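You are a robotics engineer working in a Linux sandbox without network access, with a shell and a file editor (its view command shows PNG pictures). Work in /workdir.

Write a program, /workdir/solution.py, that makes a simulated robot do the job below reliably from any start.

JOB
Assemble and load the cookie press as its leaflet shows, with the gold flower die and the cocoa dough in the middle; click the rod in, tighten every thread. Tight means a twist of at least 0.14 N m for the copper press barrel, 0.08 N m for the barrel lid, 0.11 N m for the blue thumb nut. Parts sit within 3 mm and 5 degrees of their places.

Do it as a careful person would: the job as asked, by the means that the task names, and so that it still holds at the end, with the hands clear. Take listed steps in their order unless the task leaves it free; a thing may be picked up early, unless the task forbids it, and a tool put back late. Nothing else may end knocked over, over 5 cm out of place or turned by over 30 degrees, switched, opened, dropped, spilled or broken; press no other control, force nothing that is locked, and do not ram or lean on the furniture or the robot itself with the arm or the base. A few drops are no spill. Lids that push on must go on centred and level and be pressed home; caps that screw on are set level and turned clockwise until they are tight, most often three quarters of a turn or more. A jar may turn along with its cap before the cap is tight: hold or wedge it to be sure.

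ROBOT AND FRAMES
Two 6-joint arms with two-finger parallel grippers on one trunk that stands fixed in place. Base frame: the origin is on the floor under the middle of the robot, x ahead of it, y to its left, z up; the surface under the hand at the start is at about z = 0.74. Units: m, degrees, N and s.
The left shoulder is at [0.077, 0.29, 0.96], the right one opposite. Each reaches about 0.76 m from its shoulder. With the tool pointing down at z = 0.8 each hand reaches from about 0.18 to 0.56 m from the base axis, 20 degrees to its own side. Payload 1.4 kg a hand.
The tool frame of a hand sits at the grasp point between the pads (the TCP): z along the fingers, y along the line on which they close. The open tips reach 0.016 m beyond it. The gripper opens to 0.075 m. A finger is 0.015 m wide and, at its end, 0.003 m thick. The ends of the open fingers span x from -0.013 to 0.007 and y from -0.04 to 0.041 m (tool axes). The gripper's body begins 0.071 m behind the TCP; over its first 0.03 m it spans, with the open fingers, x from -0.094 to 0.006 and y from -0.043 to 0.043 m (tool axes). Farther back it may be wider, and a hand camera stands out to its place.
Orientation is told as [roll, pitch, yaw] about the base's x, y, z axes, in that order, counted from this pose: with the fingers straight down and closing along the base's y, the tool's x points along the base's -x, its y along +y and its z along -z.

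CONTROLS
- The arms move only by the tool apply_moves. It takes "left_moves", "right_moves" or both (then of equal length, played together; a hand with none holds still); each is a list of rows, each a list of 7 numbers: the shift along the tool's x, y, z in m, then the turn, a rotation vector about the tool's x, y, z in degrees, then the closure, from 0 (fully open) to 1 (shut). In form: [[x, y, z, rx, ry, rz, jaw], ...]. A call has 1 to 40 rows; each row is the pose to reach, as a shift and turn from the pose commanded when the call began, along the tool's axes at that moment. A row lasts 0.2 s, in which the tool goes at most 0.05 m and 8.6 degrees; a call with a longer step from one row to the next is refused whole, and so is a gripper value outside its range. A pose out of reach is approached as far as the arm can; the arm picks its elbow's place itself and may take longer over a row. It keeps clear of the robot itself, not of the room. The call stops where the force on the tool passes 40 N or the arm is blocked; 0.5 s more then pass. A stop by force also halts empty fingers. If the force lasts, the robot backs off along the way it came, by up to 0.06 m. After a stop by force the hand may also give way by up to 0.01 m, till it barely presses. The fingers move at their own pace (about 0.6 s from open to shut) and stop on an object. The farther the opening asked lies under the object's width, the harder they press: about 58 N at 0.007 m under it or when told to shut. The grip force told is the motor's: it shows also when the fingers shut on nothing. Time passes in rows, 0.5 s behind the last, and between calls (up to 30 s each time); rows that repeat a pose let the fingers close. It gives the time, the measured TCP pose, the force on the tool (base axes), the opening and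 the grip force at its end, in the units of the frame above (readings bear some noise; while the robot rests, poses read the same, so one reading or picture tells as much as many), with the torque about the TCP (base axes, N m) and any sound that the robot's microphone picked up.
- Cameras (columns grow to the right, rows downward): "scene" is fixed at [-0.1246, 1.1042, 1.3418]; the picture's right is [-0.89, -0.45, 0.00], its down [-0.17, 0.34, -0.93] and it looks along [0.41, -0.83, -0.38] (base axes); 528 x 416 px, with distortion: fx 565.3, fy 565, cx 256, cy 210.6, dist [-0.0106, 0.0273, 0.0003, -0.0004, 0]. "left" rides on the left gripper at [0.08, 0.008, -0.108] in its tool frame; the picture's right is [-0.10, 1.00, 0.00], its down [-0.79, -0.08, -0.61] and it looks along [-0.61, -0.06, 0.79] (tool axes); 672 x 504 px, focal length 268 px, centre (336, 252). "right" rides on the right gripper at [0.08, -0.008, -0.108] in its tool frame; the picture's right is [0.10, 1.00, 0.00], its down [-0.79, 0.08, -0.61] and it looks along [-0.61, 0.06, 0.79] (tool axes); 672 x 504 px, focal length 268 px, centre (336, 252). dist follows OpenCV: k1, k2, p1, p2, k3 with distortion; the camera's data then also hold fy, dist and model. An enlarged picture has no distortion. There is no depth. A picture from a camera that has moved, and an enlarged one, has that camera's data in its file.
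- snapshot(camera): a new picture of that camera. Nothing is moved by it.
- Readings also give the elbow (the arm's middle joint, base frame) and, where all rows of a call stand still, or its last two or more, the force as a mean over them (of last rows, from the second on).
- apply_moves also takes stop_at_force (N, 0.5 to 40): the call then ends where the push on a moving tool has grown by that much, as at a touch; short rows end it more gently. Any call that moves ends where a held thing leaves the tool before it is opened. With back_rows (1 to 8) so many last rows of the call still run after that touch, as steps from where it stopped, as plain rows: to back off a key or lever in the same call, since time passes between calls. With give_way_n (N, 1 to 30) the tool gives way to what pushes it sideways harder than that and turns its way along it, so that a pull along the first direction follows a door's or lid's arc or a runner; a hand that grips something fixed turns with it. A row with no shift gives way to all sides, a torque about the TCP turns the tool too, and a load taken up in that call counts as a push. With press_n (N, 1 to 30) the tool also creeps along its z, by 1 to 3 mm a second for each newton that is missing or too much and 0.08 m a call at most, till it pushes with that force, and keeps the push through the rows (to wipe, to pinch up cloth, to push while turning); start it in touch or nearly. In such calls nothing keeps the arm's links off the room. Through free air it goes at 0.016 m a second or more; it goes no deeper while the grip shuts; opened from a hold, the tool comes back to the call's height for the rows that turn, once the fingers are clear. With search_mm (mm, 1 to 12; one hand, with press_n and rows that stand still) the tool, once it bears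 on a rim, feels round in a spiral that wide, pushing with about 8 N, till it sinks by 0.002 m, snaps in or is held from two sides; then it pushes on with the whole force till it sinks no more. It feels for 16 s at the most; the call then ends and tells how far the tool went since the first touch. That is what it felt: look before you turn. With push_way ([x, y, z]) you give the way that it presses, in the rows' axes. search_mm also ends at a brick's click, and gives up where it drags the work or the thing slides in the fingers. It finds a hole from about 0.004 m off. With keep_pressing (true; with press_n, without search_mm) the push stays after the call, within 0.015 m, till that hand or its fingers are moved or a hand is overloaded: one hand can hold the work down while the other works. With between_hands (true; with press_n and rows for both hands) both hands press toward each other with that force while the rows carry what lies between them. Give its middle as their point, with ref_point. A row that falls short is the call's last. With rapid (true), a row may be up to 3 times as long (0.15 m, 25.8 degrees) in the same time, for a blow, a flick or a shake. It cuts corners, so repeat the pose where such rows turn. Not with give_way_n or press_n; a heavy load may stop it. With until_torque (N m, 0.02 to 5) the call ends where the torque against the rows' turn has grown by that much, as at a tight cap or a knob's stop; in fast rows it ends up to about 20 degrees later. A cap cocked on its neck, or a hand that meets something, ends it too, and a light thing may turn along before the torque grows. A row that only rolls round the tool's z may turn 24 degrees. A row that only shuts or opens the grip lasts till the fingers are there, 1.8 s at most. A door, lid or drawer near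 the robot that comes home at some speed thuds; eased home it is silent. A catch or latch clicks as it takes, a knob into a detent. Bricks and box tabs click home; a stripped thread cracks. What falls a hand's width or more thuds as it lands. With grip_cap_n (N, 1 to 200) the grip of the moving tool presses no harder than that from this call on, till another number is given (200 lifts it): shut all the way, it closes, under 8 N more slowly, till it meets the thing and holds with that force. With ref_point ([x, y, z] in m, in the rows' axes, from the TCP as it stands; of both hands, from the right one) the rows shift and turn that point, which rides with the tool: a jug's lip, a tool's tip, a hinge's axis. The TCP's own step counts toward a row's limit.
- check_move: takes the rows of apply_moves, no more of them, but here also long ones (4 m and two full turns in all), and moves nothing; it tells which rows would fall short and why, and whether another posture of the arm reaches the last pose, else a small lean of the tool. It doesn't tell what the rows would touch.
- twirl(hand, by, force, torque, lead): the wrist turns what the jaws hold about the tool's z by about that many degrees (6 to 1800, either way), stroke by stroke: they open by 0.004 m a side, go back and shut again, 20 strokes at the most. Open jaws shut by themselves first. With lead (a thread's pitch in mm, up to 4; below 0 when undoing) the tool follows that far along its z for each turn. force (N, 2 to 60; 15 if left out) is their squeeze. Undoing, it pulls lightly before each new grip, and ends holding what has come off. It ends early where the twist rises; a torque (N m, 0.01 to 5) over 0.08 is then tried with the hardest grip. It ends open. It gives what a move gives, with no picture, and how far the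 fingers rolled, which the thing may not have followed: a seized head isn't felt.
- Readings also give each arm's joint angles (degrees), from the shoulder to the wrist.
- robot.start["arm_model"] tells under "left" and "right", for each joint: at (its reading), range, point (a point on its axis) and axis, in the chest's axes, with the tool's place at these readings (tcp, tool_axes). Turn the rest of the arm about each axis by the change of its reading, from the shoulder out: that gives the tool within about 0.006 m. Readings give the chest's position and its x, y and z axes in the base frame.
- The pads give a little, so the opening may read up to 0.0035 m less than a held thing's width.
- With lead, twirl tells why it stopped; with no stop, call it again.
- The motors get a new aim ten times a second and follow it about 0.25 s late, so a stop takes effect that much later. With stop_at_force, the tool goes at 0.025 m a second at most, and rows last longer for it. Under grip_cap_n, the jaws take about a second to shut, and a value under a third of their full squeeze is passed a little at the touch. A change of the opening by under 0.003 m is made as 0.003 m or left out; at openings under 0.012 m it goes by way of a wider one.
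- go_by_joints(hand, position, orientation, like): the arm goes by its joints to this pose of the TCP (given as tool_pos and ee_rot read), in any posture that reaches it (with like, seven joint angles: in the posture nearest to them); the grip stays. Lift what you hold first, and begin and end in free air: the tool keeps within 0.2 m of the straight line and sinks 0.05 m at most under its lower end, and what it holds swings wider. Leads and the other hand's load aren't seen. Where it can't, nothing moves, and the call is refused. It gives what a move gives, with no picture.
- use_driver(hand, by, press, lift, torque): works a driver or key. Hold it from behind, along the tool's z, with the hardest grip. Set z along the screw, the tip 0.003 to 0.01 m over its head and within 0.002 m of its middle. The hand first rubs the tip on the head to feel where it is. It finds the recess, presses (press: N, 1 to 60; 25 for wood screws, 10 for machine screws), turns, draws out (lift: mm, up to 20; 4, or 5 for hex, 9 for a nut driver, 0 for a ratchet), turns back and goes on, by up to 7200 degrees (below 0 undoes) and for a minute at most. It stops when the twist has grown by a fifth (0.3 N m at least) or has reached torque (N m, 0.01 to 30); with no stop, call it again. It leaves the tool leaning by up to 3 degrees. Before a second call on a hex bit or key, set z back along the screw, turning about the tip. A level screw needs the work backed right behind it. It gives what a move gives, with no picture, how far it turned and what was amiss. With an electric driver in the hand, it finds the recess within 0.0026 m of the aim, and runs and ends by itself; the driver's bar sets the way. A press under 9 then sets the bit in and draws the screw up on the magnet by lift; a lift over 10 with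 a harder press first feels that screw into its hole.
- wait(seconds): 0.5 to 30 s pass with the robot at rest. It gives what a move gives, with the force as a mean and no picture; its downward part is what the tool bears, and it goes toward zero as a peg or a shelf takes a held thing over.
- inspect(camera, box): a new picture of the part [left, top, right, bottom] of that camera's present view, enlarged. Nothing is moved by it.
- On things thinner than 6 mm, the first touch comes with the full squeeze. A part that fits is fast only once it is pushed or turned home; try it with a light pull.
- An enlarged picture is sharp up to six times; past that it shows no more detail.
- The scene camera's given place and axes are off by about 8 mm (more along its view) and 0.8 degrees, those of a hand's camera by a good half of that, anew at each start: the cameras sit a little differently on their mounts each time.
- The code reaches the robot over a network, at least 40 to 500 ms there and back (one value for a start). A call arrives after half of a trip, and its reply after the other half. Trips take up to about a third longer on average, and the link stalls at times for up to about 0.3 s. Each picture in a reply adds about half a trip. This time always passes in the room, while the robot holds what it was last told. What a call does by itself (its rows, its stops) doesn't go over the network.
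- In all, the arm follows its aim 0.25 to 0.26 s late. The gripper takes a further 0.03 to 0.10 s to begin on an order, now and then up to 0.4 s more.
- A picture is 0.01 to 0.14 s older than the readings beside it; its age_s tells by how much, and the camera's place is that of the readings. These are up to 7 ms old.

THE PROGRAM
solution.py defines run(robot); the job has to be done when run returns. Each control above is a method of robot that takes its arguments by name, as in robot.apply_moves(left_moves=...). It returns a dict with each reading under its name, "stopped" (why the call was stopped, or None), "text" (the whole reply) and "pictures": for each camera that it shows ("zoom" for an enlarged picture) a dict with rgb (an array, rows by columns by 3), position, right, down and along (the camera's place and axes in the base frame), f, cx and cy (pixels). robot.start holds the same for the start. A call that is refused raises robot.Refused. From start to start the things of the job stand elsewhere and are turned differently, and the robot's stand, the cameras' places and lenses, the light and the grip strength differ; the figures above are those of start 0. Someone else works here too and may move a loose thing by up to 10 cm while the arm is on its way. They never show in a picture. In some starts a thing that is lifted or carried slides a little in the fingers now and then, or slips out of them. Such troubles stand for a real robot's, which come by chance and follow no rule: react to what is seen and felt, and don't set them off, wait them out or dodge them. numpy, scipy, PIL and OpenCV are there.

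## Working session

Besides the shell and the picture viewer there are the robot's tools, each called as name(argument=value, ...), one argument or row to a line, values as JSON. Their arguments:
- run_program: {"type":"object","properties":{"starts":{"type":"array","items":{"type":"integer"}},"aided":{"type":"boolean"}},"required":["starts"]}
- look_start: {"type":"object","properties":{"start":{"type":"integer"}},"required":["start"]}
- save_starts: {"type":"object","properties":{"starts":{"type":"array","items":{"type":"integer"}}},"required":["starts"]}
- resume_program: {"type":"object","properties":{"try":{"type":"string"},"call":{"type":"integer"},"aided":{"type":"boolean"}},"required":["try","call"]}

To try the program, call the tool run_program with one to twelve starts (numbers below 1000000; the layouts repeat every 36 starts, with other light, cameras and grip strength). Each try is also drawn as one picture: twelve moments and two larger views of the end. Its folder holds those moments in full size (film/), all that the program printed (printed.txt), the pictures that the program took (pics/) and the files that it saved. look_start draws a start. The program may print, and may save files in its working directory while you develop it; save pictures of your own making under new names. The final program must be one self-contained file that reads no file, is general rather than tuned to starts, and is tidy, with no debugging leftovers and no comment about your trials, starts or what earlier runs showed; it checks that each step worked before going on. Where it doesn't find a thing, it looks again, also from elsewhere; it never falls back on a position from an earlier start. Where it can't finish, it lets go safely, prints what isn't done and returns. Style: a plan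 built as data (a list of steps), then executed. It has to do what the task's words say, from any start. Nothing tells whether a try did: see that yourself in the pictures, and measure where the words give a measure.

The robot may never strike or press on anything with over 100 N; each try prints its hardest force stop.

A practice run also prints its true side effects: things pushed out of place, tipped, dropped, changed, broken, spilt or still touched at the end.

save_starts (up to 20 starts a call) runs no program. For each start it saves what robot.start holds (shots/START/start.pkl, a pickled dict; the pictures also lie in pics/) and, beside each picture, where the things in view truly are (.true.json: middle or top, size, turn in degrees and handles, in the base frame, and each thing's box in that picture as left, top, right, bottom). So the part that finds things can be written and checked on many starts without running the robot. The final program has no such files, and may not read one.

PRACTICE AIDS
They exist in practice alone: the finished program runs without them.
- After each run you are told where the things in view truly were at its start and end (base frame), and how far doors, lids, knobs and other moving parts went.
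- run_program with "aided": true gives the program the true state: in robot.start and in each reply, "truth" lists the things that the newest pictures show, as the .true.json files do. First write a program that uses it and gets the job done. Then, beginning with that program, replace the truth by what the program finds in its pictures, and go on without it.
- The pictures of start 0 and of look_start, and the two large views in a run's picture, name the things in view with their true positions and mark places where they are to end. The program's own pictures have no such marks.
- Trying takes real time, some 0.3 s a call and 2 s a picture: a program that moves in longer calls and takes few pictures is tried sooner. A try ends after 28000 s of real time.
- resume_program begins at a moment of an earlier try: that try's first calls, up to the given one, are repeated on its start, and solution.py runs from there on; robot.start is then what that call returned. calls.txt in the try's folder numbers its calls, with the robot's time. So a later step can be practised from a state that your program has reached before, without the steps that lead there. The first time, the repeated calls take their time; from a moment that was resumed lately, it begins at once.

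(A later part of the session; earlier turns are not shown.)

```bash
cd /workdir && cat src/arm.py && sed -n 150,185p src/job.py
```

```text
TABLE = 0.74
FINGER = np.array([(6.5, 0, 15.7), (-4.6, 0, 15.8), (-16.9, 0, 2.2), (-34.6, 0, -24.9), (6.45, 2.5, 15.25), (7.6, 6.6, -13.2),
                   (9.3, 20, -49.7), (6.1, 1.7, 15.8), (7, 0, -50), (-50, 0, -50), (-4.6, 2.5, 15.3), (-45, 18, -50)])
PALM = Block([(x, y, z) for x in (-94, 9) for y in (-50, 50) for z in (-62, -125)])
FINGER_BALLS = np.array([(5, 1.5, 14.5, 1.5), (-3, 1.5, 14.5, 1.5), (4.5, 2, 7, 2.5), (-9, 2, 7, 2), (4, 2.5, -2, 3),
                         (-17, 2, -2, 2.5), (4, 3.5, -15, 4), (-12, 3.5, -15, 4), (-27, 3, -15, 4), (1, 7, -32, 7),
                         (-22, 7, -32, 7), (-44, 5, -32, 6), (-3, 11, -52, 11), (-35, 11, -52, 11), (-62, 8, -48, 9),
                         (-92, 8, -58, 9)]) / 1000
HAND_BALLS = np.array([(x, y, -86, 15) for x in (-9, -44, -79) for y in (-28, 0, 28)]
                      + [(-44, 0, -122, 32), (-44, 0, -160, 34), (15, 0, -118, 14), (50, 0, -122, 14),
                         (88, 0, -121, 24)]) / 1000
FRICTION = np.radians([0.2, 0.8, 0.5, 0.2, 0.22, 0.22])
SCATTER = np.radians([0.06, 0.17, 0.3, 0.13, 0.05, 0.1])
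SLACK = np.radians([0.12, 0, 0, 0, 0.2, 0.4])
STIFFNESS = np.array([80, 80, 80, 10, 10, 10])
FULL_GRIP = 200
ROW = 0.048, 8.4


class Trouble(Exception):
    """A step did not go as it should."""


class Lost(Trouble):
    """A thing is not where it should be."""

    def __init__(self, thing, where):
        super().__init__(f"the {thing.name} is not {where}")
        self.thing = thing


class Arm:
    """One arm with its camera. Joint angles q and poses are true ones: the readings plus the offsets found."""

    def __init__(self, robot, side):
        start = robot.start
        self.robot, self.side = robot, side
        self.sign = 1 if side == "left" else -1
        self.chain = self.told = Chain(start["arm_model"][side], pose(start["chest position"], np.array(start["chest axes"]).T))
        self.base = self.chain.points[0] * [1, 1, 0]
        self.offsets, self.errors, self.heard = np.zeros(6), np.zeros(14), ""
        self.note(start)
        along, right = unit([-0.6095, -0.06 * self.sign, 0.7905]), unit([-0.098 * self.sign, 0.9952, 0])
        self.told_mount = camera_pose({"position": [0.0798, 0.008 * self.sign, -0.1077], "right": right,
                                       "down": np.cross(along, right), "along": along})
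        self.mount = self.seen_mount = self.told_mount
        self.aim, self.adrift = self.reading, False
        self.friction, self.sag, self.way = FRICTION.copy(), np.zeros(6), np.zeros(6)
        self.doubt = np.array([np.diag([0.004, 0.25 * friction]) ** 2 for friction in FRICTION])
        self.jaw, self.held, self.strained, self.anchored = 0.0, None, False, False
        self.fingers = [Block(FINGER * [1, s, 1]) for s in (-1, 1)]

    def note(self, reply):
        told = {key[len(self.side) + 1:]: value for key, value in reply.items() if key.startswith(self.side + "_")}
        self.reading = self.told.solve(pose(told["tool_pos"], hand_axes(*told["ee_rot"][::-1])))[0]
        self.width, self.squeeze = told["width"], told["grasp_force"]
        self.force, self.torque = np.array(told.get("mean force", told["ft_force"])), np.array(told["torque"])
        self.stopped = reply["stopped"] or ("out of reach" if self.side + " hand out of reach" in reply["text"] else None)
        self.heard += " ".join(line for line in reply["text"].splitlines() if "heard" in line)

    @property
    def q(self):
        return self.reading + self.offsets

    @property
    def tool(self):
        return self.chain.forward(self.q)

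    def hand_solids(self):
        tool = self.tool
        return [(finger, tool @ pose([0, s * self.width / 2, 0])) for finger, s in zip(self.fingers, (-1, 1))] + [(PALM, tool)]

    def balls(self, q, width=None):
        """Centres [..., n, 3] and radii of balls that cover the hand, wrist and arm."""
        links = self.chain.links(q)
        tool = links[..., 5, :, :] @ self.chain.tool
        half = np.array([0, (max(self.width, 0.0751 * (1 - self.jaw)) if width is None else width) / 2, 0, 0])
        hand = np.vstack([FINGER_BALLS + half, (FINGER_BALLS + half) * [1, -1, 1, 1], HAND_BALLS])
        centres = [np.einsum("...ij,nj->...ni", tool[..., :3, :3], hand[:, :3]) + tool[..., None, :3, 3]]
        p = self.chain.points
        on_links = [(1, p[1:2] + np.outer([0.5, 0.75, 1], p[2] - p[1])), (2, p[2:3] + np.outer([0.25, 0.5, 0.75, 1], p[3] - p[2])),
                    (3, np.array([p[4] + 0.02 * unit(p[4] - self.chain.wrist)]))]
        for link, points in on_links:
            T = links[..., link, :, :]
            centres.append(np.einsum("...ij,nj->...ni", T[..., :3, :3], points) + T[..., None, :3, 3])
        return np.concatenate(centres, -2), np.r_[hand[:, 3], np.full(8, 0.042)]

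    def send(self, aims, **options):
        """Play commanded joint angles as rows."""
        aims = np.clip(aims, self.told.low, self.told.high)
        for _ in range(3):
            tools = self.chain.forward(np.vstack([self.aim, aims]))
            counts = [int(max(np.divide(gap(a, b), ROW)) / (3 if options.get("rapid") else 1)) + 1 for a, b in zip(tools, tools[1:])]
            aims = np.vstack([np.linspace(a, b, n + 1)[1:] for a, b, n in zip(np.vstack([self.aim, aims]), aims, counts)])
        for part in np.split(aims, range(40, len(aims), 40)):
            steps = inv(self.chain.forward(self.aim)) @ self.chain.forward(part)
            rows = np.c_[steps[:, :3, 3], np.degrees(rotvec(steps[:, :3, :3])), np.full(len(part), self.jaw)]
            self.note(self.robot.apply_moves(**{self.side + "_moves": rows.tolist()}, **options))
            self.aim = part[-1]
            if self.stopped or "press_n" in options or "give_way_n" in options:
                self.lose_aim()
                break

    def lose_aim(self):
        self.aim, self.adrift, self.way = self.reading + self.sag, True, np.zeros(6)
        self.doubt[:, 0, 0] += 1e-4

    def regain_aim(self):
        if self.adrift:
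            T = self.told.forward(self.reading)
            self.note(self.robot.go_by_joints(hand=self.side, position=T[:3, 3].tolist(), orientation=rpy(T[:3, :3]).tolist()))
            self.aim, self.adrift, self.sag, self.way = self.told.solve(T)[0], False, np.zeros(6), np.zeros(6)

    def follow(self, path, speed, steady=False, learn=True, push=0.0, **options):
        """Move along joint angles at a speed in m a row, leading each joint by its friction and by a downward push in N."""
        path = np.vstack([self.q, path])
        tools = self.chain.forward(path)
        shift = np.linalg.norm(np.diff(tools[:, :3, 3], axis=0), axis=1)
        turn = np.linalg.norm(rotvec(np.swapaxes(tools[:-1, :3, :3], 1, 2) @ tools[1:, :3, :3]), axis=1)
        turn = np.maximum(turn, np.abs(np.diff(path, axis=0)).max(1))
        rows = np.r_[0, np.cumsum(np.maximum(shift / speed, turn / min(0.4 if options.get("rapid") else 0.14 if steady else 0.1, 5 * speed)) + 1e-9)]
        count = int(rows[-1] * (1 if steady else 1.5)) + (1 if steady else 2)
        share = np.arange(count + 1) / count
        share = share if steady else share ** 2 * (3 - 2 * share)
        goals = np.stack([np.interp(share * rows[-1], rows, joint) for joint in path.T], 1)
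        aims, mark, way = [], goals[0], np.zeros(6)
        for goal in goals[1:]:
            moves = np.abs(goal - mark) > 5e-4
            way, mark = np.where(moves, np.sign(goal - mark), way), np.where(moves, goal, mark)
            aims.append(goal - self.offsets + self.sag + self.friction * way + (self.bearing(goal, (0, 0, 0), push) if push else 0))
        before, self.way, self.strained = self.reading, way, True
        self.send(np.array(aims), **options)
        self.doubt[:, 0, 0] += 1e-4 * shift.sum() + 1e-7
        if learn and not (self.stopped or options or push):
            surprise = np.clip(self.aim - self.reading - self.sag - self.friction * way, -0.02, 0.02)
            stuck = np.abs(self.reading - before) < 5e-4
            surprise = np.where(stuck, np.abs(goals[-1] - goals[0]).clip(0, 0.003) * way, surprise)
            self.learn(surprise, np.abs(mark - goals[0]) > 5e-4, 0.002 + 0.06 * speed)

    def learn(self, surprise, moved, noise):
        """A Kalman step for each joint's sag and friction, from how far it ended off its expected place."""
        effect = np.stack([moved, self.way * moved], 1)
        spread = np.einsum("jab,jb->ja", self.doubt, effect)
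        gain = spread / (np.sum(spread * effect, 1) + noise ** 2)[:, None]
        self.doubt -= gain[:, :, None] * spread[:, None]
        self.sag = np.clip(self.sag + gain[:, 0] * surprise, -0.04, 0.04)
        self.friction = np.clip(self.friction + gain[:, 1] * surprise, 0.3 * FRICTION, 2.5 * FRICTION)

    def line(self, goal, start=None):
        """Joint angles along the straight way to a pose."""
        start = self.tool if start is None else start
        shift, turn = gap(start, goal)
        count = int(max(shift / 0.004, turn / 2)) + 1
        path, room = self.chain.solve(np.array([between(start, goal, (k + 1) / count) for k in range(count)]))
        if room[-1] < -0.02:
            raise Trouble(f"the {self.side} arm cannot reach there")
        return path

    def slide(self, goal, within=None, point=(0, 0, 0), speed=0.008, rise=0.45):
        """Go straight to a pose; with within, correct until a point of the tool is that near, its height counting by rise."""

        def miss(q):
            tool = self.chain.forward(q)
            return np.r_[(apply(goal, point) - apply(tool, point)) * [1, 1, rise], 0.04 * rotvec(goal[:3, :3] @ tool[:3, :3].T)]

        if gap(self.tool, goal)[0] > 0.004 or gap(self.tool, goal)[1] > 1.5:
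            self.follow(self.line(goal), speed)
            self.expect_free()
        for attempt in range(8 if within else 0):
            if np.linalg.norm(miss(self.q)) < within * (1 + attempt / 6):
                break
            if attempt > 1 and np.linalg.norm(miss(self.q)) > 0.012:
                raise Trouble(f"the {self.side} hand does not get to its place")
            self.nudge(miss)

    def nudge(self, miss):
        """Correct a small miss, a function of the joint angles, with the joints that do it with the least scatter."""
        now = miss(self.q)
        J = np.array([(now - miss(self.q + 1e-4 * joint)) / 1e-4 for joint in np.eye(6)]).T
        choices = []
        for used in np.array(list(np.ndindex((2,) * 6))[1:]):
            step = np.linalg.lstsq(J * used, now, rcond=1e-6)[0] * used
            choices.append((np.sum((J @ step - now) ** 2) + np.sum((J * SCATTER * used) ** 2), step))
        self.follow([self.q + min(choices, key=lambda choice: choice[0])[1]], 0.01, steady=True)
        self.expect_free()

    def bearing(self, q, point, force):
        """How far each joint has to be aimed beyond its place for a point of the tool to push down with a force."""
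        heights = apply(np.eye(4), [apply(T, point) for T in self.chain.forward(np.vstack([q, q + 1e-4 * np.eye(6)]))])[:, 2]
        return -force * (heights[1:] - heights[0]) / 1e-4 / STIFFNESS

    def flick(self, depth, lower):
        """Aim that far down and at once back, to a little lower than before; the hand follows a little over half of the way."""
        top = self.chain.forward(self.aim)
        self.send(self.chain.solve(np.array([shifted(top, -depth * UP), shifted(top, -lower * UP)]))[0], rapid=True)

    def expect_free(self):
        if self.stopped:
            raise Trouble(f"the {self.side} arm was stopped: {self.stopped}")

    def rest(self):
        """Take a fresh reading."""
        self.note(self.robot.wait(seconds=0.5))
        return self

    def relax(self):
        """Aim each joint at where it is, so that it rests in the middle of its friction."""
        if self.strained:
            self.way, self.strained = np.zeros(6), False
            self.send(np.array([self.reading + self.sag]))

    def spans(self, width, within):
        """Whether the opening is that of fingers whose pads press on something so wide."""
        return abs(self.width + 0.0015 - width) < within

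    def open_on_the_way(self, opening):
        self.jaw = float(np.clip(1 - opening / 0.0751, 0, 1))

    def set_jaw(self, opening, force=None):
        """Open to a width, or shut (opening 0) with a force."""
        self.relax()
        self.jaw = float(np.clip(1 - opening / 0.0751, 0, 1))
        self.doubt[:, 0, 0] += 1e-5
        self.send(np.array([self.aim] * 2), **({} if force is None else {"grip_cap_n": force}))

    def pinch(self, width):
        """Hold something brittle with a few newtons: close to its width, and a millimetre farther if that is hardly felt.

        The jaws go by whole millimetres, and squeeze hard if they end short of what was asked: so ask a little less."""
        aim = width + 0.0001
        for _ in range(2):
            self.set_jaw(width + 0.006, FULL_GRIP)
            aim = self.width - math.floor((self.width - aim + 0.001) * 1000) / 1000
            self.jaw = 1 - (aim + 0.00035) / 0.0751
            self.send(np.array([self.aim]))
            if self.squeeze + self.rest().squeeze > 1.8:
                return
            aim -= 0.0005

    def picture(self, points=None):
        """A new picture, enlarged round the points if any are given; T is the camera's pose."""
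        box = None
        if points is not None:
            seen = apply(inv(self.tool @ self.mount), points)
            pixels = 267.6 * seen[:, :2] / np.maximum(seen[:, 2:], 0.02) + [336, 252]
            low, high = np.clip(pixels.min(0), 0, [672, 504]), np.clip(pixels.max(0), 0, [672, 504])
            size = np.array([4, 3]) * int(np.clip(np.max((high - low) / [4, 3]) + 1, 28, 168))
            corner = np.clip((low + high - size) / 2, 0, [672, 504] - size).astype(int)
            box = [*corner.tolist(), *(corner + size).tolist()] if size[0] < 600 else None
        if box:
            data = self.robot.inspect(camera=self.side, box=box)["pictures"]["zoom"]
        else:
            data = self.robot.snapshot(camera=self.side)["pictures"][self.side]
        return self.adopt(data)

    def adopt(self, data):
        self.reading = self.told.solve(camera_pose(data) @ inv(self.told_mount))[0]
        picture = Picture(data)
        picture.arm, picture.reading = self, self.reading
        self.place(picture)
        picture.hand = [(shape, inv(picture.T) @ T) for shape, T in self.hand_solids()]
        return picture

    def place(self, picture):
        picture.T, picture.maps = self.chain.forward(picture.reading + self.offsets) @ self.mount, {}

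    def corrected(self, errors):
        """Joint offsets, kinematics and camera mount for errors of the joints (6), the stand (5) and the camera's aim (3)."""
        foot = pose(self.told.points[0])
        stand = foot @ pose(errors[6:9], rot([*errors[9:11], 0])) @ inv(foot)
        chain = self.told.moved(stand)
        chain.low, chain.high = chain.low + errors[:6], chain.high + errors[:6]
        return errors[:6], chain, pose(axes=rot(errors[11:])) @ self.seen_mount

    def find_mount(self, picture):
        """Place the camera on the hand by the edges of the open fingers."""
        body = []
        for s in (-1, 1):
            v = FINGER * [1, s, 1] + [0, s * self.width * 500, 0]
            lines = [(0.9 * v[a] + 0.1 * v[b], 0.1 * v[a] + 0.9 * v[b]) for a, b in ((0, 1), (1, 2), (2, 3), (4, 5), (5, 6))]
            body.append((Lines(v, lines + [(v[7] - [0, 0.4, 0], v[7] + [0, 0.4, 0])]), np.eye(4)))
        guess = inv(self.told_mount)
        fit = locate(picture, body, guess, pose(axes=guess[:3, :3]), [0.005] * 3 + [0.008] * 3)
        if fit is None or fit.support < 0.5:
            return False
        self.mount = self.seen_mount = inv(fit.T)
        return True


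def camera_pose(data):
    u, _, v = np.linalg.svd(np.array([data["right"], data["down"], data["along"]]).T)
    return pose(data["position"], u @ v)
    def read_square(self, arm, rod):
        """Measure how the square on the rod is turned."""
        picture = self.hands.close_up(arm, Thing("square", rod.T, [SQUARE]), 0.012)
        spread = [0.0003] * 3 + [0.002, 0.002, 0.2]
        fits = [self.world.find(picture, rod, spread, guess=rod.T @ turn, count=1, only=[SQUARE]) for turn in TURNS[:6]]
        fit = max(filter(None, fits), key=lambda fit: fit.support, default=None)
        if fit:
            rod.T = pose(rod.T[:3, 3], fit.T[:3, :3])

    def insert(self, name):
        """Put a part into the press."""
        world, hands, part = self.world, self.hands, PARTS[name]
        thing = self.loose(name)
        if thing in world.pressed:
            return
        if not self.carrier(thing):
            self.fetch(thing)
        arm = self.carrier(thing)
        for shift in SECOND_TRIES:
            entry, end = self.line_up(arm, thing)
            shift = shift[0] * np.cross(arm.tool[:3, 1], UP) + shift[1] * arm.tool[:3, 1]
            hands.bring(arm, shifted(entry, shift + 0.003 * UP))
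            for _ in range(3):
                shift += hands.sight(arm)
                miss = (world.pose_of(thing) - shifted(entry, shift))[:3, 3]
                if np.linalg.norm(miss * [1, 1, 0.3]) < 0.0008:
                    break
                hands.bring(arm, shifted(entry, shift), 0.0006)
            hands.lower(arm, shifted(entry, shift), shifted(end, shift), 0.002 if part.entry > 0.21 or name == "rod" else 0.003)
            if self.entered(arm):
                break
            hands.rise(arm, world.top() + 0.008 - world.pose_of(thing)[2, 3])
        else:
            raise Trouble(f"the {name} does not go in")
        hands.let_go(arm, 0.03 if name == "piston" else min(part.opening + 0.006, 0.075))
        thing.T = pose([*end[:2, 3], self.foot.T[2, 3] + self.rest_height(thing)], end[:3, :3])
```

```bash
cd /workdir && cat src/planner.py && cat src/parts.py
```

```text
SHAFT_HOLDS = np.array([pose(0.158 * UP, hand_axes(yaw, -lean)) @ pose([0, 0, -0.008]) for yaw in range(0, 360, 10) for lean in (86, 92)])


def azimuth(way):
    return math.degrees(math.atan2(way[1], way[0]))


class Move:
    """One way to carry a part: the arm, the part's pose as it is taken, the grasp, and the pose that it is brought to."""

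    def __init__(self, cost, arm=None, start=None, grasp=None, end=None):
        self.cost, self.arm, self.start, self.grasp, self.end = cost, arm, start, grasp, end


class Planner:
    """Chooses arms, grasps and places."""

    def __init__(self, world):
        self.world = world
        self.site = None

    def awkwardness(self, arm, tools, rise, width, ignore=()):
        """A cost for each tool pose; infinite where it, or the pose that much above it, is out of the question."""
        flat = tools.reshape(-1, 4, 4)
        both = np.stack([flat, flat + pose(rise * UP) - np.eye(4)])
        q, room = arm.chain.solve(both)
        room = room.min(0)
        sight = np.linspace(PAD, arm.mount[:3, 3], 8)[1:5]
        cost = np.full(len(flat), np.inf)
        fit = np.flatnonzero((room > 0.05) & (flat[:, 2, 2] < 0.1))
        if len(fit):
            clear = self.world.clearance(arm, q[:, fit], width, ignore=ignore, alone=True).min(0)
            lean = np.degrees(np.arccos(-flat[fit, 2, 2].clip(-1, 1)))
            camera = (both[1, fit] @ arm.mount)[:, 0, 3]
            farther = both[1, fit]
            farther[:, :2, 3] += 0.01 * unit(farther[:, :2, 3] - arm.base[:2])
            points = np.einsum("kij,nj->kni", flat[fit, :3, :3], sight) + flat[fit, None, :3, 3]
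            blind = np.any([other.distance(points).min(1) < 0.003 for other in self.world.standing() if other not in ignore], 0)
            cost[fit] = np.where(clear > 0.003, (lean / 20) ** 2 + 0.02 / np.maximum(clear, 0.001) + 0.15 / room[fit]
                                 + 0.3 * q[0, fit, 5] ** 2 + 0.7 * (q[0, fit, 4] - math.pi / 2) ** 2
                                 + 100 * np.maximum(0.18 - camera, 0) + 3 * blind + 6 * (arm.chain.solve(farther)[1] < 0.03), np.inf)
        return cost.reshape(tools.shape[:-2])

    def handling(self, arm, thing, T):
        """For each of the part's grasps: the cost of holding it at T, and the turn of T about its own axis that is best for that."""
        part = PARTS[thing.name]
        poses = T @ part.turns
        ignore = [thing] + (self.world.pressed if self.world.on_press(thing.middle(T)) else [])
        cost = self.awkwardness(arm, poses @ part.grasps[:, None], part.rise, opening_for(thing), ignore) + part.askew / 10
        return cost.min(1), poses[np.arange(len(poses)), cost.argmin(1)]

    def fitting(self, arm, thing, ends):
        """For each of the part's grasps: the cost of putting it into the press, and the best of the poses at its entry."""
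        part = PARTS[thing.name]
        rise = max(self.world.top() - ends[0, 2, 3], 0) + 0.012
        cost = self.awkwardness(arm, ends @ part.grasps[:, None], rise, part.opening, [thing] + self.world.pressed)
        cost[~part.fit] = np.inf
        return cost.min(1), ends[cost.argmin(1)]

    def best_move(self, thing, starts, ends):
        """The cheapest pairing of what handling or fitting gave for each arm."""
        moves = [Move(here[k] + there[k], arm, start[k], grasp, end[k])
                 for arm, (here, start), (there, end) in zip(self.world.arms, starts, ends)
                 for k, grasp in enumerate(PARTS[thing.name].grasps)]
        return min(moves, key=lambda move: move.cost)

    def each_arm(self, method, *arguments):
        return [method(arm, *arguments) for arm in self.world.arms]

    def free_spots(self, thing, obstacles, margin, spacing):
        points = GRID[::spacing, ::spacing].reshape(-1, 2)
        points = np.c_[points, np.full(len(points), TABLE + 0.003)]
        room = np.min([other.distance(points) for other in obstacles if other is not thing], 0)
        return points[(self.world.inside(points) > margin + 0.015) & (room > margin)] - 0.003 * UP

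    def lies(self, thing, worker):
        """Poses on free spots of the table, handy for the working arm, in which a part can be left."""
        half = {"barrel": 0.03, "handle": 0.03}.get(thing.name, thing.body[0][0].radius)
        spots = self.free_spots(thing, self.world.standing(), half + 0.018, 6)
        spots = spots[np.linalg.norm(spots - self.site, axis=1) > 0.09 + half]
        far = [np.linalg.norm(spots - arm.base, axis=1) for arm in (worker, self.world.other(worker))]
        order, chosen = np.argsort(np.abs(far[0] - 0.4) + np.maximum(far[1] - 0.48, 0) * 0.5), []
        for spot in spots[order]:
            if len(chosen) < 14 and all(np.linalg.norm(spot - other) > 0.035 for other in chosen):
                chosen.append(spot)
        if thing.name not in ("barrel", "handle"):
            return [pose(spot) for spot in chosen]
        flat = LOOKS[thing.name].lies[0]
        found = [T @ flat for spot in chosen for T in spun(pose(spot), azimuth(worker.base - spot) + np.arange(-90, 91, 30))]
        others = [other for other in self.world.standing() if other is not thing]
        return [T for T in found if min(other.distance(thing.corners(T)).min() for other in others) > 0.012
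                and self.world.inside(thing.corners(T)).min() > 0.025]

    def detour(self, thing, worker, ends):
        """The best move to a free spot from which the part can then be brought to the ends; its cost counts both legs."""
        starts, best = self.each_arm(self.handling, thing, thing.T), Move(np.inf)
        for lie in self.lies(thing, worker):
            there = self.each_arm(self.handling, thing, lie)
            move = self.best_move(thing, starts, there)
            move.cost = 3.5 + 0.3 * move.cost + self.best_move(thing, there, ends).cost
            best = min(best, move, key=lambda move: move.cost)
        return best

    def free_way(self, arm, thing, length):
        """The level shift of that length for which a hand, and a thing that may come along with it, have the most room."""
        ways = length * np.array([heading(angle) for angle in range(0, 360, 30)])
        ignore = [thing, arm.held] + self.world.pressed
        room = np.min([other.distance(thing.corners() + ways[:, None]).min(1) for other in self.world.standing() if other not in ignore], 0)
        costs = self.awkwardness(arm, np.array([shifted(arm.tool, way) for way in ways]), 0, arm.width, ignore)
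        return ways[np.argmin(np.minimum(costs, 100) + 0.1 / np.maximum(room, 0.001))]

    def sweep(self, arm, thing, point, other=None, margin=0.002):
        """The widest range of yaws, clockwise, through which a hand can turn a part at a point.

        other gives the joint angles of the other arm if it is near."""
        yaws = azimuth(point - arm.base) + np.arange(140, -141, -5)
        q, room = arm.chain.solve(spun(pose(point), yaws) @ THREADS[thing.name].grasp)
        width = PARTS[thing.name].opening
        ignore = [thing] + [near for near in self.world.standing() if np.linalg.norm((near.middle() - point)[:2]) < 0.03]
        good = (room > 0.03 + 6 * margin) & (self.world.clearance(arm, q, width, ignore=ignore, alone=True) > 0.012)
        if other is not None:
            good &= self.world.apart(arm, q, width, other) > 0.012
        runs, count = ndimage.label(good)
        return yaws[runs == np.argmax(np.bincount(runs[good]))][1:-1] if count else yaws[:0]

    def hold(self, worker, point, handle=None, margin=0.002):
        """The cost and the pose of the best hold that the other hand can take of the rod while the nut is screwed on.

        The fingers pass under the handle only from its side; handle is its yaw, if that is settled."""
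        holder, nut = self.world.other(worker), self.world.named("nut")
        tools = pose(point) @ SHAFT_HOLDS
        q, room = holder.chain.solve(np.stack([tools @ pose([0, 0, -back]) for back in (0, 0.02, 0.06)]))
        gone = [thing for thing in self.world.things if thing.name in PARTS]
        best = np.inf, None
        for k in np.flatnonzero(room.min(0) > 0.03 + 3 * margin):
            askew = 0 if handle is None else abs(wrap(azimuth(tools[k, :3, 2]) - handle + 90, 180))
            clear = self.world.clearance(holder, q[:, k], PARTS["rod"].opening, ignore=gone, alone=True).min()
            strokes = self.sweep(worker, nut, point + PARTS["nut"].rest * UP, q[0, k], margin) if clear > margin and askew < 30 else []
            if len(strokes) > 8 + 500 * margin:
                cost = 80 / len(strokes) + 0.15 / room[:, k].min() + 0.01 / clear + 0.7 * (q[0, k, 4] - math.pi / 2) ** 2
                best = min(best, (cost + (askew / 18) ** 2, tools[k]), key=first)
        return best

    def reach(self, thing, worker, parts, site=None):
        """The cost of taking a part when its turn comes: with those before it gone, and the press at the site if one is given.

        The rod cannot be put down on the way, so the same hand has to get it into the press."""
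        world, now = self.world, self.world.things
        world.things = [other for other in now if other.name != "foot" and other not in parts[:parts.index(thing)]]
        if site is not None:
            world.things.append(Thing("press", pose(site), [FOOT] if thing.name in ("die", "barrel") else WHOLE_PRESS))
        costs = []
        for arm in world.arms:
            cost = self.handling(arm, thing, thing.T)[0]
            if thing.name == "rod" and site is not None:
                ends = pose(site + PARTS["rod"].entry * UP) @ TURNS @ PARTS["rod"].grasps[:, None]
                cost = cost + self.awkwardness(arm, ends, 0.02, 0.02, world.things[-1:]).min(1) - 4 * (arm is not worker)
            costs.append(cost.min() + 4 * (arm is not worker))
        world.things = now
        return min(*costs, np.inf if thing.name == "rod" and site is not None else 60)

    def choose_site(self):
        """Where the press is built, by which arm, and the parts that have to be cleared away from there first."""
        world = self.world
        foot = world.named("foot")
        parts = [thing for name in list(PARTS)[1:] for thing in world.things if thing.name == name]
        loose = [thing for thing in parts if thing.name in ("barrel", "piston", "lid", "handle", "nut")]
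        spots = self.free_spots(foot, [thing for thing in world.things if thing not in loose], 0.052, 4)
        crowd = sum(np.clip((0.1 - thing.distance(spots + 0.005 * UP)) / 0.03, 0, 1.5) for thing in loose)
        ranked = []
        for worker in world.arms:
            far = [np.linalg.norm((spots - arm.base)[:, :2], axis=1) for arm in (worker, world.other(worker))]
            cost = ((far[0] - 0.3) / 0.035) ** 2 + (np.maximum(0.54 - far[1], 0) / 0.03) ** 2 + (np.maximum(far[1] - 0.68, 0) / 0.03) ** 2
            cost += np.maximum(0.3 - spots[:, 0], 0) / 0.03 + np.maximum(0.08 - world.inside(spots), 0) / 0.02
            ranked += [(own + crowding, own, worker, spot) for own, crowding, spot in zip(cost, crowd, spots) if own < 12]
        unhindered = {(thing, arm): self.reach(thing, arm, parts) for thing in parts for arm in {entry[2] for entry in ranked}}
        best, tried = (np.inf,), []
        for _, cost, worker, spot in sorted(ranked, key=first):
            if len(tried) >= 14 and np.isfinite(best[0]) or any(np.linalg.norm(spot - other) < 0.02 for other in tried):
                continue
            tried.append(spot)
            cost += self.hold(worker, spot, margin=0.01)[0]
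            cost += 0.3 * self.awkwardness(worker, spun(pose(spot), SPINS) @ PARTS["foot"].grasps[1], 0.03, 0.073, loose + [foot]).min()
            in_the_way = []
            for thing in parts if np.isfinite(cost) else []:
                reach = self.reach(thing, worker, parts, spot)
                if thing in loose and (reach > unhindered[thing, worker] + 5 or thing.distance(spot + 0.005 * UP) < 0.062):
                    in_the_way.append(thing)
                cost += 0.4 * (unhindered[thing, worker] + 6 if thing in in_the_way else reach)
            best = min(best, (cost, spot, worker, in_the_way), key=first)
        if not np.isfinite(best[0]):
            raise Trouble("there is no room to build the press")
        self.site = best[1]
        return best[2:]


def opening_for(thing):
    return 0.06 if thing.name == "handle" else PARTS[thing.name].opening


SPINS = np.arange(0, 360, 15)
TURNS = spun(np.eye(4), SPINS)


def top_grasps(tip, leans):
    """Tool poses in an upright part's frame, with the lowest corner of the fingers at the height tip."""
    grasps = []
    for lean in leans:
        axes = hand_axes(0, -lean)
        pad = np.array([0.001 + 0.003 * math.sin(math.radians(lean)), 0, 0.012])
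        grasps.append(pose([*-(axes @ pad)[:2], tip - (FINGER[:4] @ axes[2]).min() / 1000], axes))
    return np.array(grasps)


def wall_grasps(leans):
    """Tool poses across the barrel's wall, as high as its collar and the palm allow."""
    pad = spatial.ConvexHull(FINGER[:, [0, 2]] / 1000).equations
    collar = np.array([(x, 0, 0.099) for x in np.linspace(-0.011, 0.011, 5)])
    grasps = []
    for lean in leans:
        for flip in (0, math.pi):
            axes = hand_axes(0, -lean) @ rot(flip * UP)
            for height in (0.072, 0.064, 0.056, 0.048):
                grasp = pose(height * UP - 0.001 * axes[:, 2], axes)
                beside = (apply(inv(grasp), collar)[:, [0, 2]] @ pad[:, :2].T + pad[:, 2]).max(1).min()
                if beside > 0.004 and apply(inv(grasp), BARREL.corners)[:, 2].min() > -0.06:
                    grasps.append(grasp)
                    break
    return np.array(grasps)


class Part:
    """How a part is handled. Lengths are given in mm, and heights are those of its bottom in the press.

    width, tip, force: where and how hard the fingers hold it (no force: it is brittle). lean: how far the hand may lean
    at the press. view: from how far ahead, aside and above the hand looks at the press. entry: where the part is lined up.
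    release: between which heights it is let go. rest: where it then comes to lie."""

    def __init__(self, shapes, width, tip, force, lean=0, view=(0, 0, 0), entry=0, release=(0, 0), rest=0, rise=30, grasps=None):
        self.shapes, self.force = shapes, force
        self.width, self.tip, self.entry, self.rest, self.rise = np.array([width, tip, entry, rest, rise]) / 1000
        self.view, self.release = np.array(view) / 1000, np.array(release) / 1000
        self.opening = min(self.width + 0.016, 0.075)
        self.grasps = top_grasps(self.tip, (-10, 0, 10, 20, 27, 34, 40, 45, 50)) if grasps is None else grasps
        self.fit = np.degrees(np.arccos(-self.grasps[:, 2, 2])) < lean + 0.5
        self.turns, self.askew = np.array([TURNS] * len(self.grasps)), np.zeros(len(TURNS))


class Bar(Part):
    """A part that is not round. It can be taken by an end too, and swings into line when the fingers close on it askew."""

    def __init__(self, *arguments):
        super().__init__(*arguments)
        pivots = [np.eye(4)] * len(self.grasps) + [pose([-0.028, 0, 0])] * 4
        self.grasps = np.array(pivots) @ np.vstack([self.grasps, self.grasps[-4:]])
        self.fit = np.r_[self.fit, [False] * 4]
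        angles = np.arange(-45, 46, 15)
        self.turns = np.array([[end @ turn @ inv(pivot) for end in spun(np.eye(4), (0, 180)) for turn in spun(pivot, angles)]
                               for pivot in pivots])
        self.askew = np.tile(np.abs(angles), 2)


class Thread:
    """A thread: its pitch and the seat of its part in mm, its turns, and the grasp, grip, push and twist that it is tightened with."""

    def __init__(self, pitch, seat, turns, tip, lean, force, push, twist):
        self.pitch, self.seat, self.turns, self.force, self.push, self.twist = pitch / 1000, seat / 1000, turns, force, push, twist
        self.grasp = top_grasps(tip / 1000, [lean])[0]


PARTS = {
    "foot": Part([FOOT], 57, 19, 30),
    "die": Part([DIE], 47, 2.5, 20, 20, (0, 60, 0), 36.5, (30.5, 35), 17),
    "barrel": Part([BARREL], 48, 103.5, FULL_GRIP, 62, (0, 75, 12), 36.5, (25, 34.5), 30, 50, wall_grasps(range(30, 141, 10))),
    "honey": Part([DOUGH], 39, 16, None, 34, (0, 50, 0), 141, (124, 131)),
    "cocoa": Part([DOUGH], 39, 16, None, 34, (0, 50, 0), 141, (124, 131)),
    "piston": Part([PISTON], 18, 15, 25, 20, (0, 50, 0), 141, (120, 130), 108.2),
    "rod": Part([SHAFT, SQUARE, STUD], 10, 45, FULL_GRIP, 50, (0, 15, 30), 138, (123, 128.5), 121, 50),
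    "lid": Part([LID], 56.4, 7, 30, 27, (40, 0, 0), 204, (126, 135), 131),
    "handle": Bar([HANDLE], 20, 4, 30, 27, (0, 28, 0), 216.5, (194, 198.5), 191),
    "nut": Part([NUT], 25.4, 5, 25, 27, (28, 0, 0), 216.5, (206, 212), 209.7),
}
THREADS = {
    "barrel": Thread(3, 23.8, 2, 103.5, 0, 40, 12, 0.25),
    "lid": Thread(3, 124.5, 2, 5, -10, 40, 12, 0.2),
    "nut": Thread(1, 203.5, 6, 5, 0, 22, 0, 0.2),
}
STANDS = {"plate": [PLATE], "rod holder": [ROD_HOLDER], "die holder": [DIE_HOLDER], "other die": [DIE], "shelf": [SHELF]}
SHAPES = {**STANDS, **{name: part.shapes for name, part in PARTS.items()}}
BEDS = {"honey": {"plate": 0.0037}, "cocoa": {"plate": 0.0037}, "die": {"die holder": 0.02}, "die holder": {"die": 0, "other die": 0},
        "plate": {"honey": 0, "cocoa": 0}, "rod holder": {"rod": 0}}
WHOLE_PRESS = [Turned([(0, 0), (40, 0), (29, 16), (29, 147), (0, 147)], [], []), Turned([(0, 0), (12, 0), (12, 215), (0, 215)], [], [])]
```

```bash
cd /workdir && cat dry.py && cat src/world.py && cat tr.sh && cat exp/full.py exp/r9.py
```

```text
from dv import *
from t24 import truth
import traceback
class Dry:
    class Refused(Exception): pass
    def __init__(s):
        s.start=Fake('runs/059_start1').start; s.n=0; s.t=0; s.q={}; s.cart={}; s.aim={}; s.w={'left':.075,'right':.075}; s.f={'left':0,'right':0}; s.low=(1,); s.step=None
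    def bind(s,job):
        s.job=job
        for a in job.world.arms: s.q[a.side]=s.aim[a.side]=a.reading.copy()
    def reply(s,text='',tq=0):
        r={'stopped':None,'text':text}; s.n+=1; s.t+=0.7
        for a in s.job.world.arms:
            T=a.told.forward(s.q[a.side])
            for k,v in dict(tool_pos=T[:3,3],ee_rot=rpy(T[:3,:3]),width=s.w[a.side],grasp_force=s.f[a.side],ft_force=[0,0,0],torque=[0,0,tq]).items(): r[a.side+'_'+k]=v
        return r
    def wait(s,seconds): return s.reply(tq=s.tq)
    def apply_moves(s,left_moves=None,right_moves=None,**kw):
        side='left' if left_moves else 'right'; rows=np.array(left_moves or right_moves); a=getattr(s.job.world,side); T=s.cart.setdefault(side,a.told.forward(s.aim[side])); s.t+=0.2*len(rows); s.cart[side]=T@pose(rows[-1,:3],rot(np.radians(rows[-1,3:6])))
        for r in rows:
            s.aim[side],room=a.told.solve(T@pose(r[:3],rot(np.radians(r[3:6]))))
            if room<-0.04 and s.low!=s.step: s.low=s.step; print('   out of range',s.step,'%.2f'%room,np.degrees(s.aim[side]).round(),[f.name for f in traceback.extract_stack()][1:-2])
            s.q[side]=np.clip(s.q[side],s.aim[side]-FRICTION,s.aim[side]+FRICTION)
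        if 'grip_cap_n' in kw: s.q[side]=s.aim[side].copy()
        w=0.0751*(1-rows[-1,6]); want=getattr(s,'want',0)
        s.w[side],s.f[side]=(max(w,want-0.001),3) if w<want and (w==0 or want>0.035 and w>want-.004) else (w,0)
        if w==0 and a.anchored: s.w[side]=0.009
        s.tq=0.3 if s.step and s.step[0]=='screw' and s.job.world.named(s.step[1]).screwed>360*THREADS[s.step[1]].turns-65 else 0
        return s.reply('heard: snap' if s.step and s.step[0]=='click' and kw.get('rapid') else '',s.tq)
def layout(W,s):
    cal=pickle.load(open(f'cal/{s if 1<=s<=12 else 4}.pkl','rb')); W.table=cal['table']
    if 1<=s<=12: W.things=[Thing(n,T) for n,T in cal['things'] if n!='clutter']+[Thing('clutter',pose(TABLE*UP),[Block(c*1000)]) for c in cal['clutter']]
    else:
        W.things=true_things(truth(s)); names=[t.name for t in W.things]
        if 'rod holder' not in names: W.things.append(Thing('rod holder',shifted(W.named('rod').T,-0.008*UP)))
        if 'rod' not in names: W.things.append(Thing('rod',shifted(W.named('rod holder').T,0.008*UP)))
        x=min(min(t.corners()[:,0].min() for t in W.things)-0.02,np.mean([t.middle()[0] for t in W.things])-0.195)
        W.table=spatial.ConvexHull([(x,-.27),(x,.6),(.85,.6),(.85,-.27)]).equations
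Hands.close_up=lambda s,*a: None
def _spot(s,arm,thing,*a,**k): s.world.robot.t+=0.3
Hands.spot=_spot; Hands.feel=lambda s,arm: None; Hands.sight=lambda s,arm: np.zeros(3); Job.read_square=lambda *a: None
Job.level=lambda s,arm,thing: -thing.screwed/360*THREADS[thing.name].pitch
_shut=Hands.shut
def shut(s,arm,thing,force): force==20 and thing.name=='rod' and OUT.append('TURN'); s.world.robot.want=PARTS[thing.name].width; return _shut(s,arm,thing,force)
Hands.shut=shut
_take=Hands.take
def take(s,thing,move):
    OUT.append('%s:%s%.0f/%.0f'%(thing.name[:3],move.arm.side[0].upper(),tilt(move.start@move.grasp@pose(axes=FINGERS_DOWN)),move.cost)); return _take(s,thing,move)
Hands.take=take
_sw=Planner.sweep
def sweep(s,*a):
    r=_sw(s,*a)
    if s.world.robot.step[0]=='screw' and traceback.extract_stack()[-2].name=='screw': OUT.append('<%d>'%(5*len(r)))
    return r
Planner.sweep=sweep
for s in map(int,sys.argv[1:] if __name__=='__main__' else []):
    r=Dry(); job=Job(r); r.bind(job); layout(job.world,s); OUT=[]; t0=time.time()
    try:
        for r.step in PLAN[1:]:
            job.part=None; getattr(job,r.step[0])(r.step[1])
            if len(sys.argv)==2: OUT.append('[%d %.0f]'%(r.n,r.t))
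            if r.step[0]=='stand': OUT.append('%s@%.2f,%.2f'%(job.worker.side[0],*job.planner.site[:2]))
        err=''
    except Exception as e:
        err='FAIL %s %r %s'%(r.step,e,[f'{f.name}:{f.lineno}' for f in traceback.extract_tb(e.__traceback__)][1:])
    print(s,'%.0fs'%(time.time()-t0),r.n,'%.0f'%r.t,' '.join(OUT),err,flush=True)


LIFTS = np.radians([(0, -8, 0, 4, 0, 0), (0, -8, -8, 12, 0, 0), (0, -18, 0, 6, 0, 0), (0, -18, -14, 20, 0, 0), (0, -30, 0, 5, 0, 0),
                    (0, -30, -20, 20, 0, 0), (0, -45, -10, 10, 0, 0)])


class Thing:
    """Something on the table: a list of (shape, pose) pairs and the pose T of the whole."""

    def __init__(self, name, T=None, shapes=None):
        self.name, self.T = name, T
        self.body = [(shape, np.eye(4)) for shape in shapes or SHAPES[name]]
        self.grip, self.screwed = None, 0.0

    def solids(self, T=None):
        T = self.T if T is None else T
        return [(shape, T @ at) for shape, at in self.body]

    def corners(self, T=None):
        return np.vstack([apply(at, shape.corners) for shape, at in self.solids(T)])

    def middle(self, T=None):
        corners = self.corners(T)
        return (corners.min(0) + corners.max(0)) / 2

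    def distance(self, points):
        return np.min([shape.distance(apply(inv(at), points)) for shape, at in self.solids()], 0)


class World:
    """What the robot knows of the table, and moves that keep clear of it."""

    def __init__(self, robot):
        self.robot = robot
        self.left, self.right = self.arms = [Arm(robot, "left"), Arm(robot, "right")]
        self.things, self.pressed = [], []
        self.shelf = Thing("shelf", np.eye(4))
        self.table = None

    def named(self, name):
        return next(thing for thing in self.things if thing.name == name)

    def heard(self, sound):
        return any(sound in arm.heard for arm in self.arms)

    def on_press(self, point, within=0.03):
        return bool(self.pressed) and np.linalg.norm((point - self.pressed[0].T[:3, 3])[:2]) < within

    def top(self):
        """How high the press reaches."""
        return max(thing.corners()[:, 2].max() for thing in self.pressed)

    def move(self, thing, T):
        """Note a thing's new pose; the foot takes along what is built on it."""
        for rider in self.pressed[1:] if thing.name == "foot" else []:
            rider.T = T @ inv(thing.T) @ rider.T
        thing.T = T

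    def press(self):
        """The foot and all that is built on it, as one thing."""
        whole = Thing("press", self.pressed[0].T, [FOOT])
        whole.body = [(shape, inv(whole.T) @ T) for thing in self.pressed for shape, T in thing.solids()]
        return whole

    def inside(self, points):
        """How far the points lie within the table's outline."""
        return -(points[..., :2] @ self.table[:, :2].T + self.table[:, 2]).max(-1)

    def ground(self, thing, point):
        """The height above the table at which a thing would stand at a point."""
        for bed in self.standing():
            if bed.name in BEDS.get(thing.name, ()) and bed.distance(np.r_[point[:2], TABLE + 0.002]) < 0:
                return BEDS[thing.name][bed.name]
        return 0.0

    def other(self, arm):
        return self.right if arm is self.left else self.left

    def standing(self):
        return [thing for thing in self.things if thing.T is not None and thing.grip is None]

    def clearance(self, arm, q, width=None, ignore=(), alone=False):
        """Least distance of the arm from everything else for each posture in q; alone leaves out its load and the other arm."""
        centres, radii = arm.balls(q, width)
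        guard = np.r_[radii[:-9] + 0.02, radii[-9] + 0.002]
        room = np.minimum((centres[..., 2] - radii - TABLE + 0.006).min(-1), (self.shelf.distance(centres[..., :-8, :]) - guard).min(-1))
        if not alone:
            room = np.minimum(room, self.apart(arm, q, width, self.other(arm).q) - 0.005)
        if arm.held and not alone:
            tool = arm.chain.forward(q)
            corners = np.einsum("...ij,nj->...ni", tool[..., :3, :3], arm.held.corners(arm.held.grip)) + tool[..., None, :3, 3]
            room = np.minimum(room, corners[..., 2].min(-1) - TABLE + 0.01)
            centres, radii = np.concatenate([centres, corners], -2), np.r_[radii, np.zeros(corners.shape[-2])]
        for thing in self.standing():
            corners = thing.corners()
            near = np.all((centres > corners.min(0) - 0.08) & (centres < corners.max(0) + 0.08), -1)
            if thing not in ignore and near.any():
                distance = np.full(near.shape, 0.08)
                distance[near] = thing.distance(centres[near])
                room = np.minimum(room, (distance - radii).min(-1))
        return room

    def apart(self, arm, q, width, others):
        """Least distance of the arm from the other one, whose joint angles are given."""
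        (mine, radii), (theirs, sizes) = arm.balls(q, width), self.other(arm).balls(others)
        distance = np.linalg.norm(mine[..., radii > 0.003, None, :] - theirs[sizes > 0.003], axis=-1)
        return (distance - radii[radii > 0.003, None] - sizes[sizes > 0.003]).min((-1, -2))

    def ways_up(self, arm, q):
        """Joint paths that lift the hand from a posture, the lowest first: straight up, or by raising the arm."""
        ways = [np.array([q, np.clip(q + lift, arm.chain.low + 0.03, arm.chain.high - 0.03)]) for lift in LIFTS]
        path, room = arm.chain.solve(np.array([shifted(arm.chain.forward(q), height * UP) for height in np.arange(1, 9) * 0.03]))
        ways += [np.vstack([q, path[:count]]) for count in (2, 4, 6, 8) if room[:count].min() > 0.03]
        return [q[None]] + sorted(ways, key=lambda way: arm.chain.forward(way[-1])[2, 3])

    def travel(self, arm, goal, speed=0.035):
        """Go to a pose by the joints, rising over whatever is in the way."""
        end, room = arm.chain.solve(goal)
        if room < -0.02:
            raise Trouble(f"the {arm.side} arm cannot reach there")
        ends = self.clearance(arm, np.array([arm.q, end]))
        ups, downs = self.ways_up(arm, arm.q), self.ways_up(arm, end)
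        best = np.inf, None
        for a, b in sorted(np.ndindex(len(ups), len(downs)), key=lambda ab: (max(ab), sum(ab))):
            via = np.vstack([ups[a], downs[b][::-1]])
            path = np.vstack([np.linspace(p, n, int(np.abs(n - p).max() / 0.035) + 2)[1:] for p, n in zip(via, via[1:])])
            at = arm.chain.forward(path)[:, :3, 3]
            gone = np.cumsum(np.linalg.norm(np.diff(at, axis=0, prepend=[arm.tool[:3, 3]]), axis=1))
            wanted = np.minimum(np.minimum(ends[0] + 0.15 * gone, ends[1] + 0.15 * (gone[-1] - gone)) - 0.002, 0.022)
            clear = self.clearance(arm, path)
            if clear.min() > min(*ends, 0.006) - 0.003 and (wanted - clear).max() < best[0]:
                best = (wanted - clear).max(), path
            if best[0] <= 0:
                break
        if best[1] is None:
            raise Trouble(f"the {arm.side} arm has no free way")
        if arm.adrift and ends[0] > 0.012:
            arm.regain_aim()
        arm.follow(best[1], speed if best[0] < 0.008 else speed / 2)
        arm.expect_free()
        if arm.adrift and ends[1] > 0.012:
            arm.regain_aim()
            arm.follow([end], speed)

    def park(self, arm):
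        goal = pose(arm.base + 0.25 * heading(25 * arm.sign) + 0.98 * UP, hand_axes(25 * arm.sign))
        if gap(arm.tool, goal)[0] > 0.03:
            self.travel(arm, goal)

    def covers(self, picture, thing):
        """Solids that may hide a part of the thing, in the camera's frame."""
        back = inv(picture.T)
        pixels = picture.project(apply(back, thing.corners(self.pose_of(thing))))
        found = list(picture.hand)
        for other in self.things:
            if other is not thing and other.T is not None and not (thing.name == "press" and other in self.pressed):
                for shape, T in other.solids(back @ self.pose_of(other)):
                    theirs = picture.project(apply(T, shape.corners))
                    if np.all(theirs.max(0) > pixels.min(0) - 8) and np.all(theirs.min(0) < pixels.max(0) + 8):
                        found.append((shape, T))
        other = self.other(picture.arm)
        return found + [(shape, back @ T) for shape, T in other.hand_solids() + self.shelf.solids()]

    def pose_of(self, thing):
        for arm in self.arms:
            if arm.held is thing:
                thing.T = arm.tool @ thing.grip
        return thing.T

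    def find(self, picture, thing, spread, axes=np.eye(3), guess=None, count=3, only=()):
        """Fit a thing, or only some of its shapes, near where it should be. The fit's T is in the base frame.

        spread tells how far it may be off along and about the axes."""
        guess = self.pose_of(thing) if guess is None else guess
        back = inv(picture.T)
        body = [solid for solid in thing.body if not only or solid[0] in only]
        covers = self.covers(picture, thing) + [solid for solid in thing.solids(back @ guess) if only and solid[0] not in only]
        fit = locate(picture, body, back @ guess, back @ pose(thing.middle(guess), axes), spread, covers, count)
        if fit:
            fit.T = picture.T @ fit.T
        return fit

    def calibrate(self, sightings, pictures):
        """Joint offsets, the arms' stands and the things' places from sightings: (picture, thing, its middle in the camera's frame)."""
        things = list({id(thing): thing for _, thing, _ in sightings}.values())
        which = np.array([things.index(thing) for _, thing, _ in sightings])
        side = np.array([self.arms.index(picture.arm) for picture, _, _ in sightings])
        readings = np.array([picture.reading for picture, _, _ in sightings])
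        seen = np.array([point for _, _, point in sightings])
        middles = np.array([thing.middle() for thing in things])
        sizes = np.array([np.ptp(thing.corners(), axis=0).max() for thing in things])[which]
        far = np.linalg.norm(seen, axis=1)
        doubt = np.tile([0.035] * 6 + [0.003] * 3 + [0.006] * 2 + [0.004] * 3, 2)

        def errors(x):
            places = middles + np.c_[x[28:].reshape(-1, 2), np.zeros(len(things))]
            miss = np.zeros(seen.shape)
            for k, arm in enumerate(self.arms):
                offsets, chain, mount = arm.corrected(x[14 * k:14 * k + 14])
                T = chain.forward(readings[side == k] + offsets) @ mount
                miss[side == k] = np.einsum("nji,nj->ni", T[:, :3, :3], places[which[side == k]] - T[:, :3, 3]) - seen[side == k]
            deep = np.sum(miss * seen, 1) / far
            across = (miss - deep[:, None] * seen / far[:, None]) / (0.0005 + 0.002 * far[:, None])
            return np.r_[across.ravel(), deep / (0.001 + 0.0015 * far ** 2 / sizes)], x[:28] / doubt

        x = np.r_[self.left.errors, self.right.errors, np.zeros(2 * len(things))]
        for scale in (20, 5, 2, 1.5):
            weights = 1 / np.sqrt(1 + (errors(x)[0] / scale) ** 2)
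            x = optimize.least_squares(lambda x: np.concatenate([e * w for e, w in zip(errors(x), (weights, 1))]), x,
                                       x_scale=0.01, max_nfev=8).x
        for arm, found in zip(self.arms, x[:28].reshape(2, 14)):
            arm.errors = found
            arm.offsets, arm.chain, arm.mount = arm.corrected(found)
        for thing, shift in zip(things, x[28:].reshape(-1, 2)):
            thing.T = shifted(thing.T, [*shift, 0])
        for picture in pictures:
            picture.arm.place(picture)
#!/bin/bash
# tr.sh run [from] [to] [f]
awk -v a=${2:-0} -v b=${3:-99999} -v f=${4:-0} '{n=substr($1,2,length($1)-2)+0} n>=a && n<=b && (f || $2!="find") && $3!="state"' runs/$1/trace.txt | sed 's/  */ /g; s/\[ /[/g; s/ \]/]/g' | cut -c1-170
def run(robot):
    dev_run(robot)
def run(robot):
    dev_run(robot, first=9, last=11)
```

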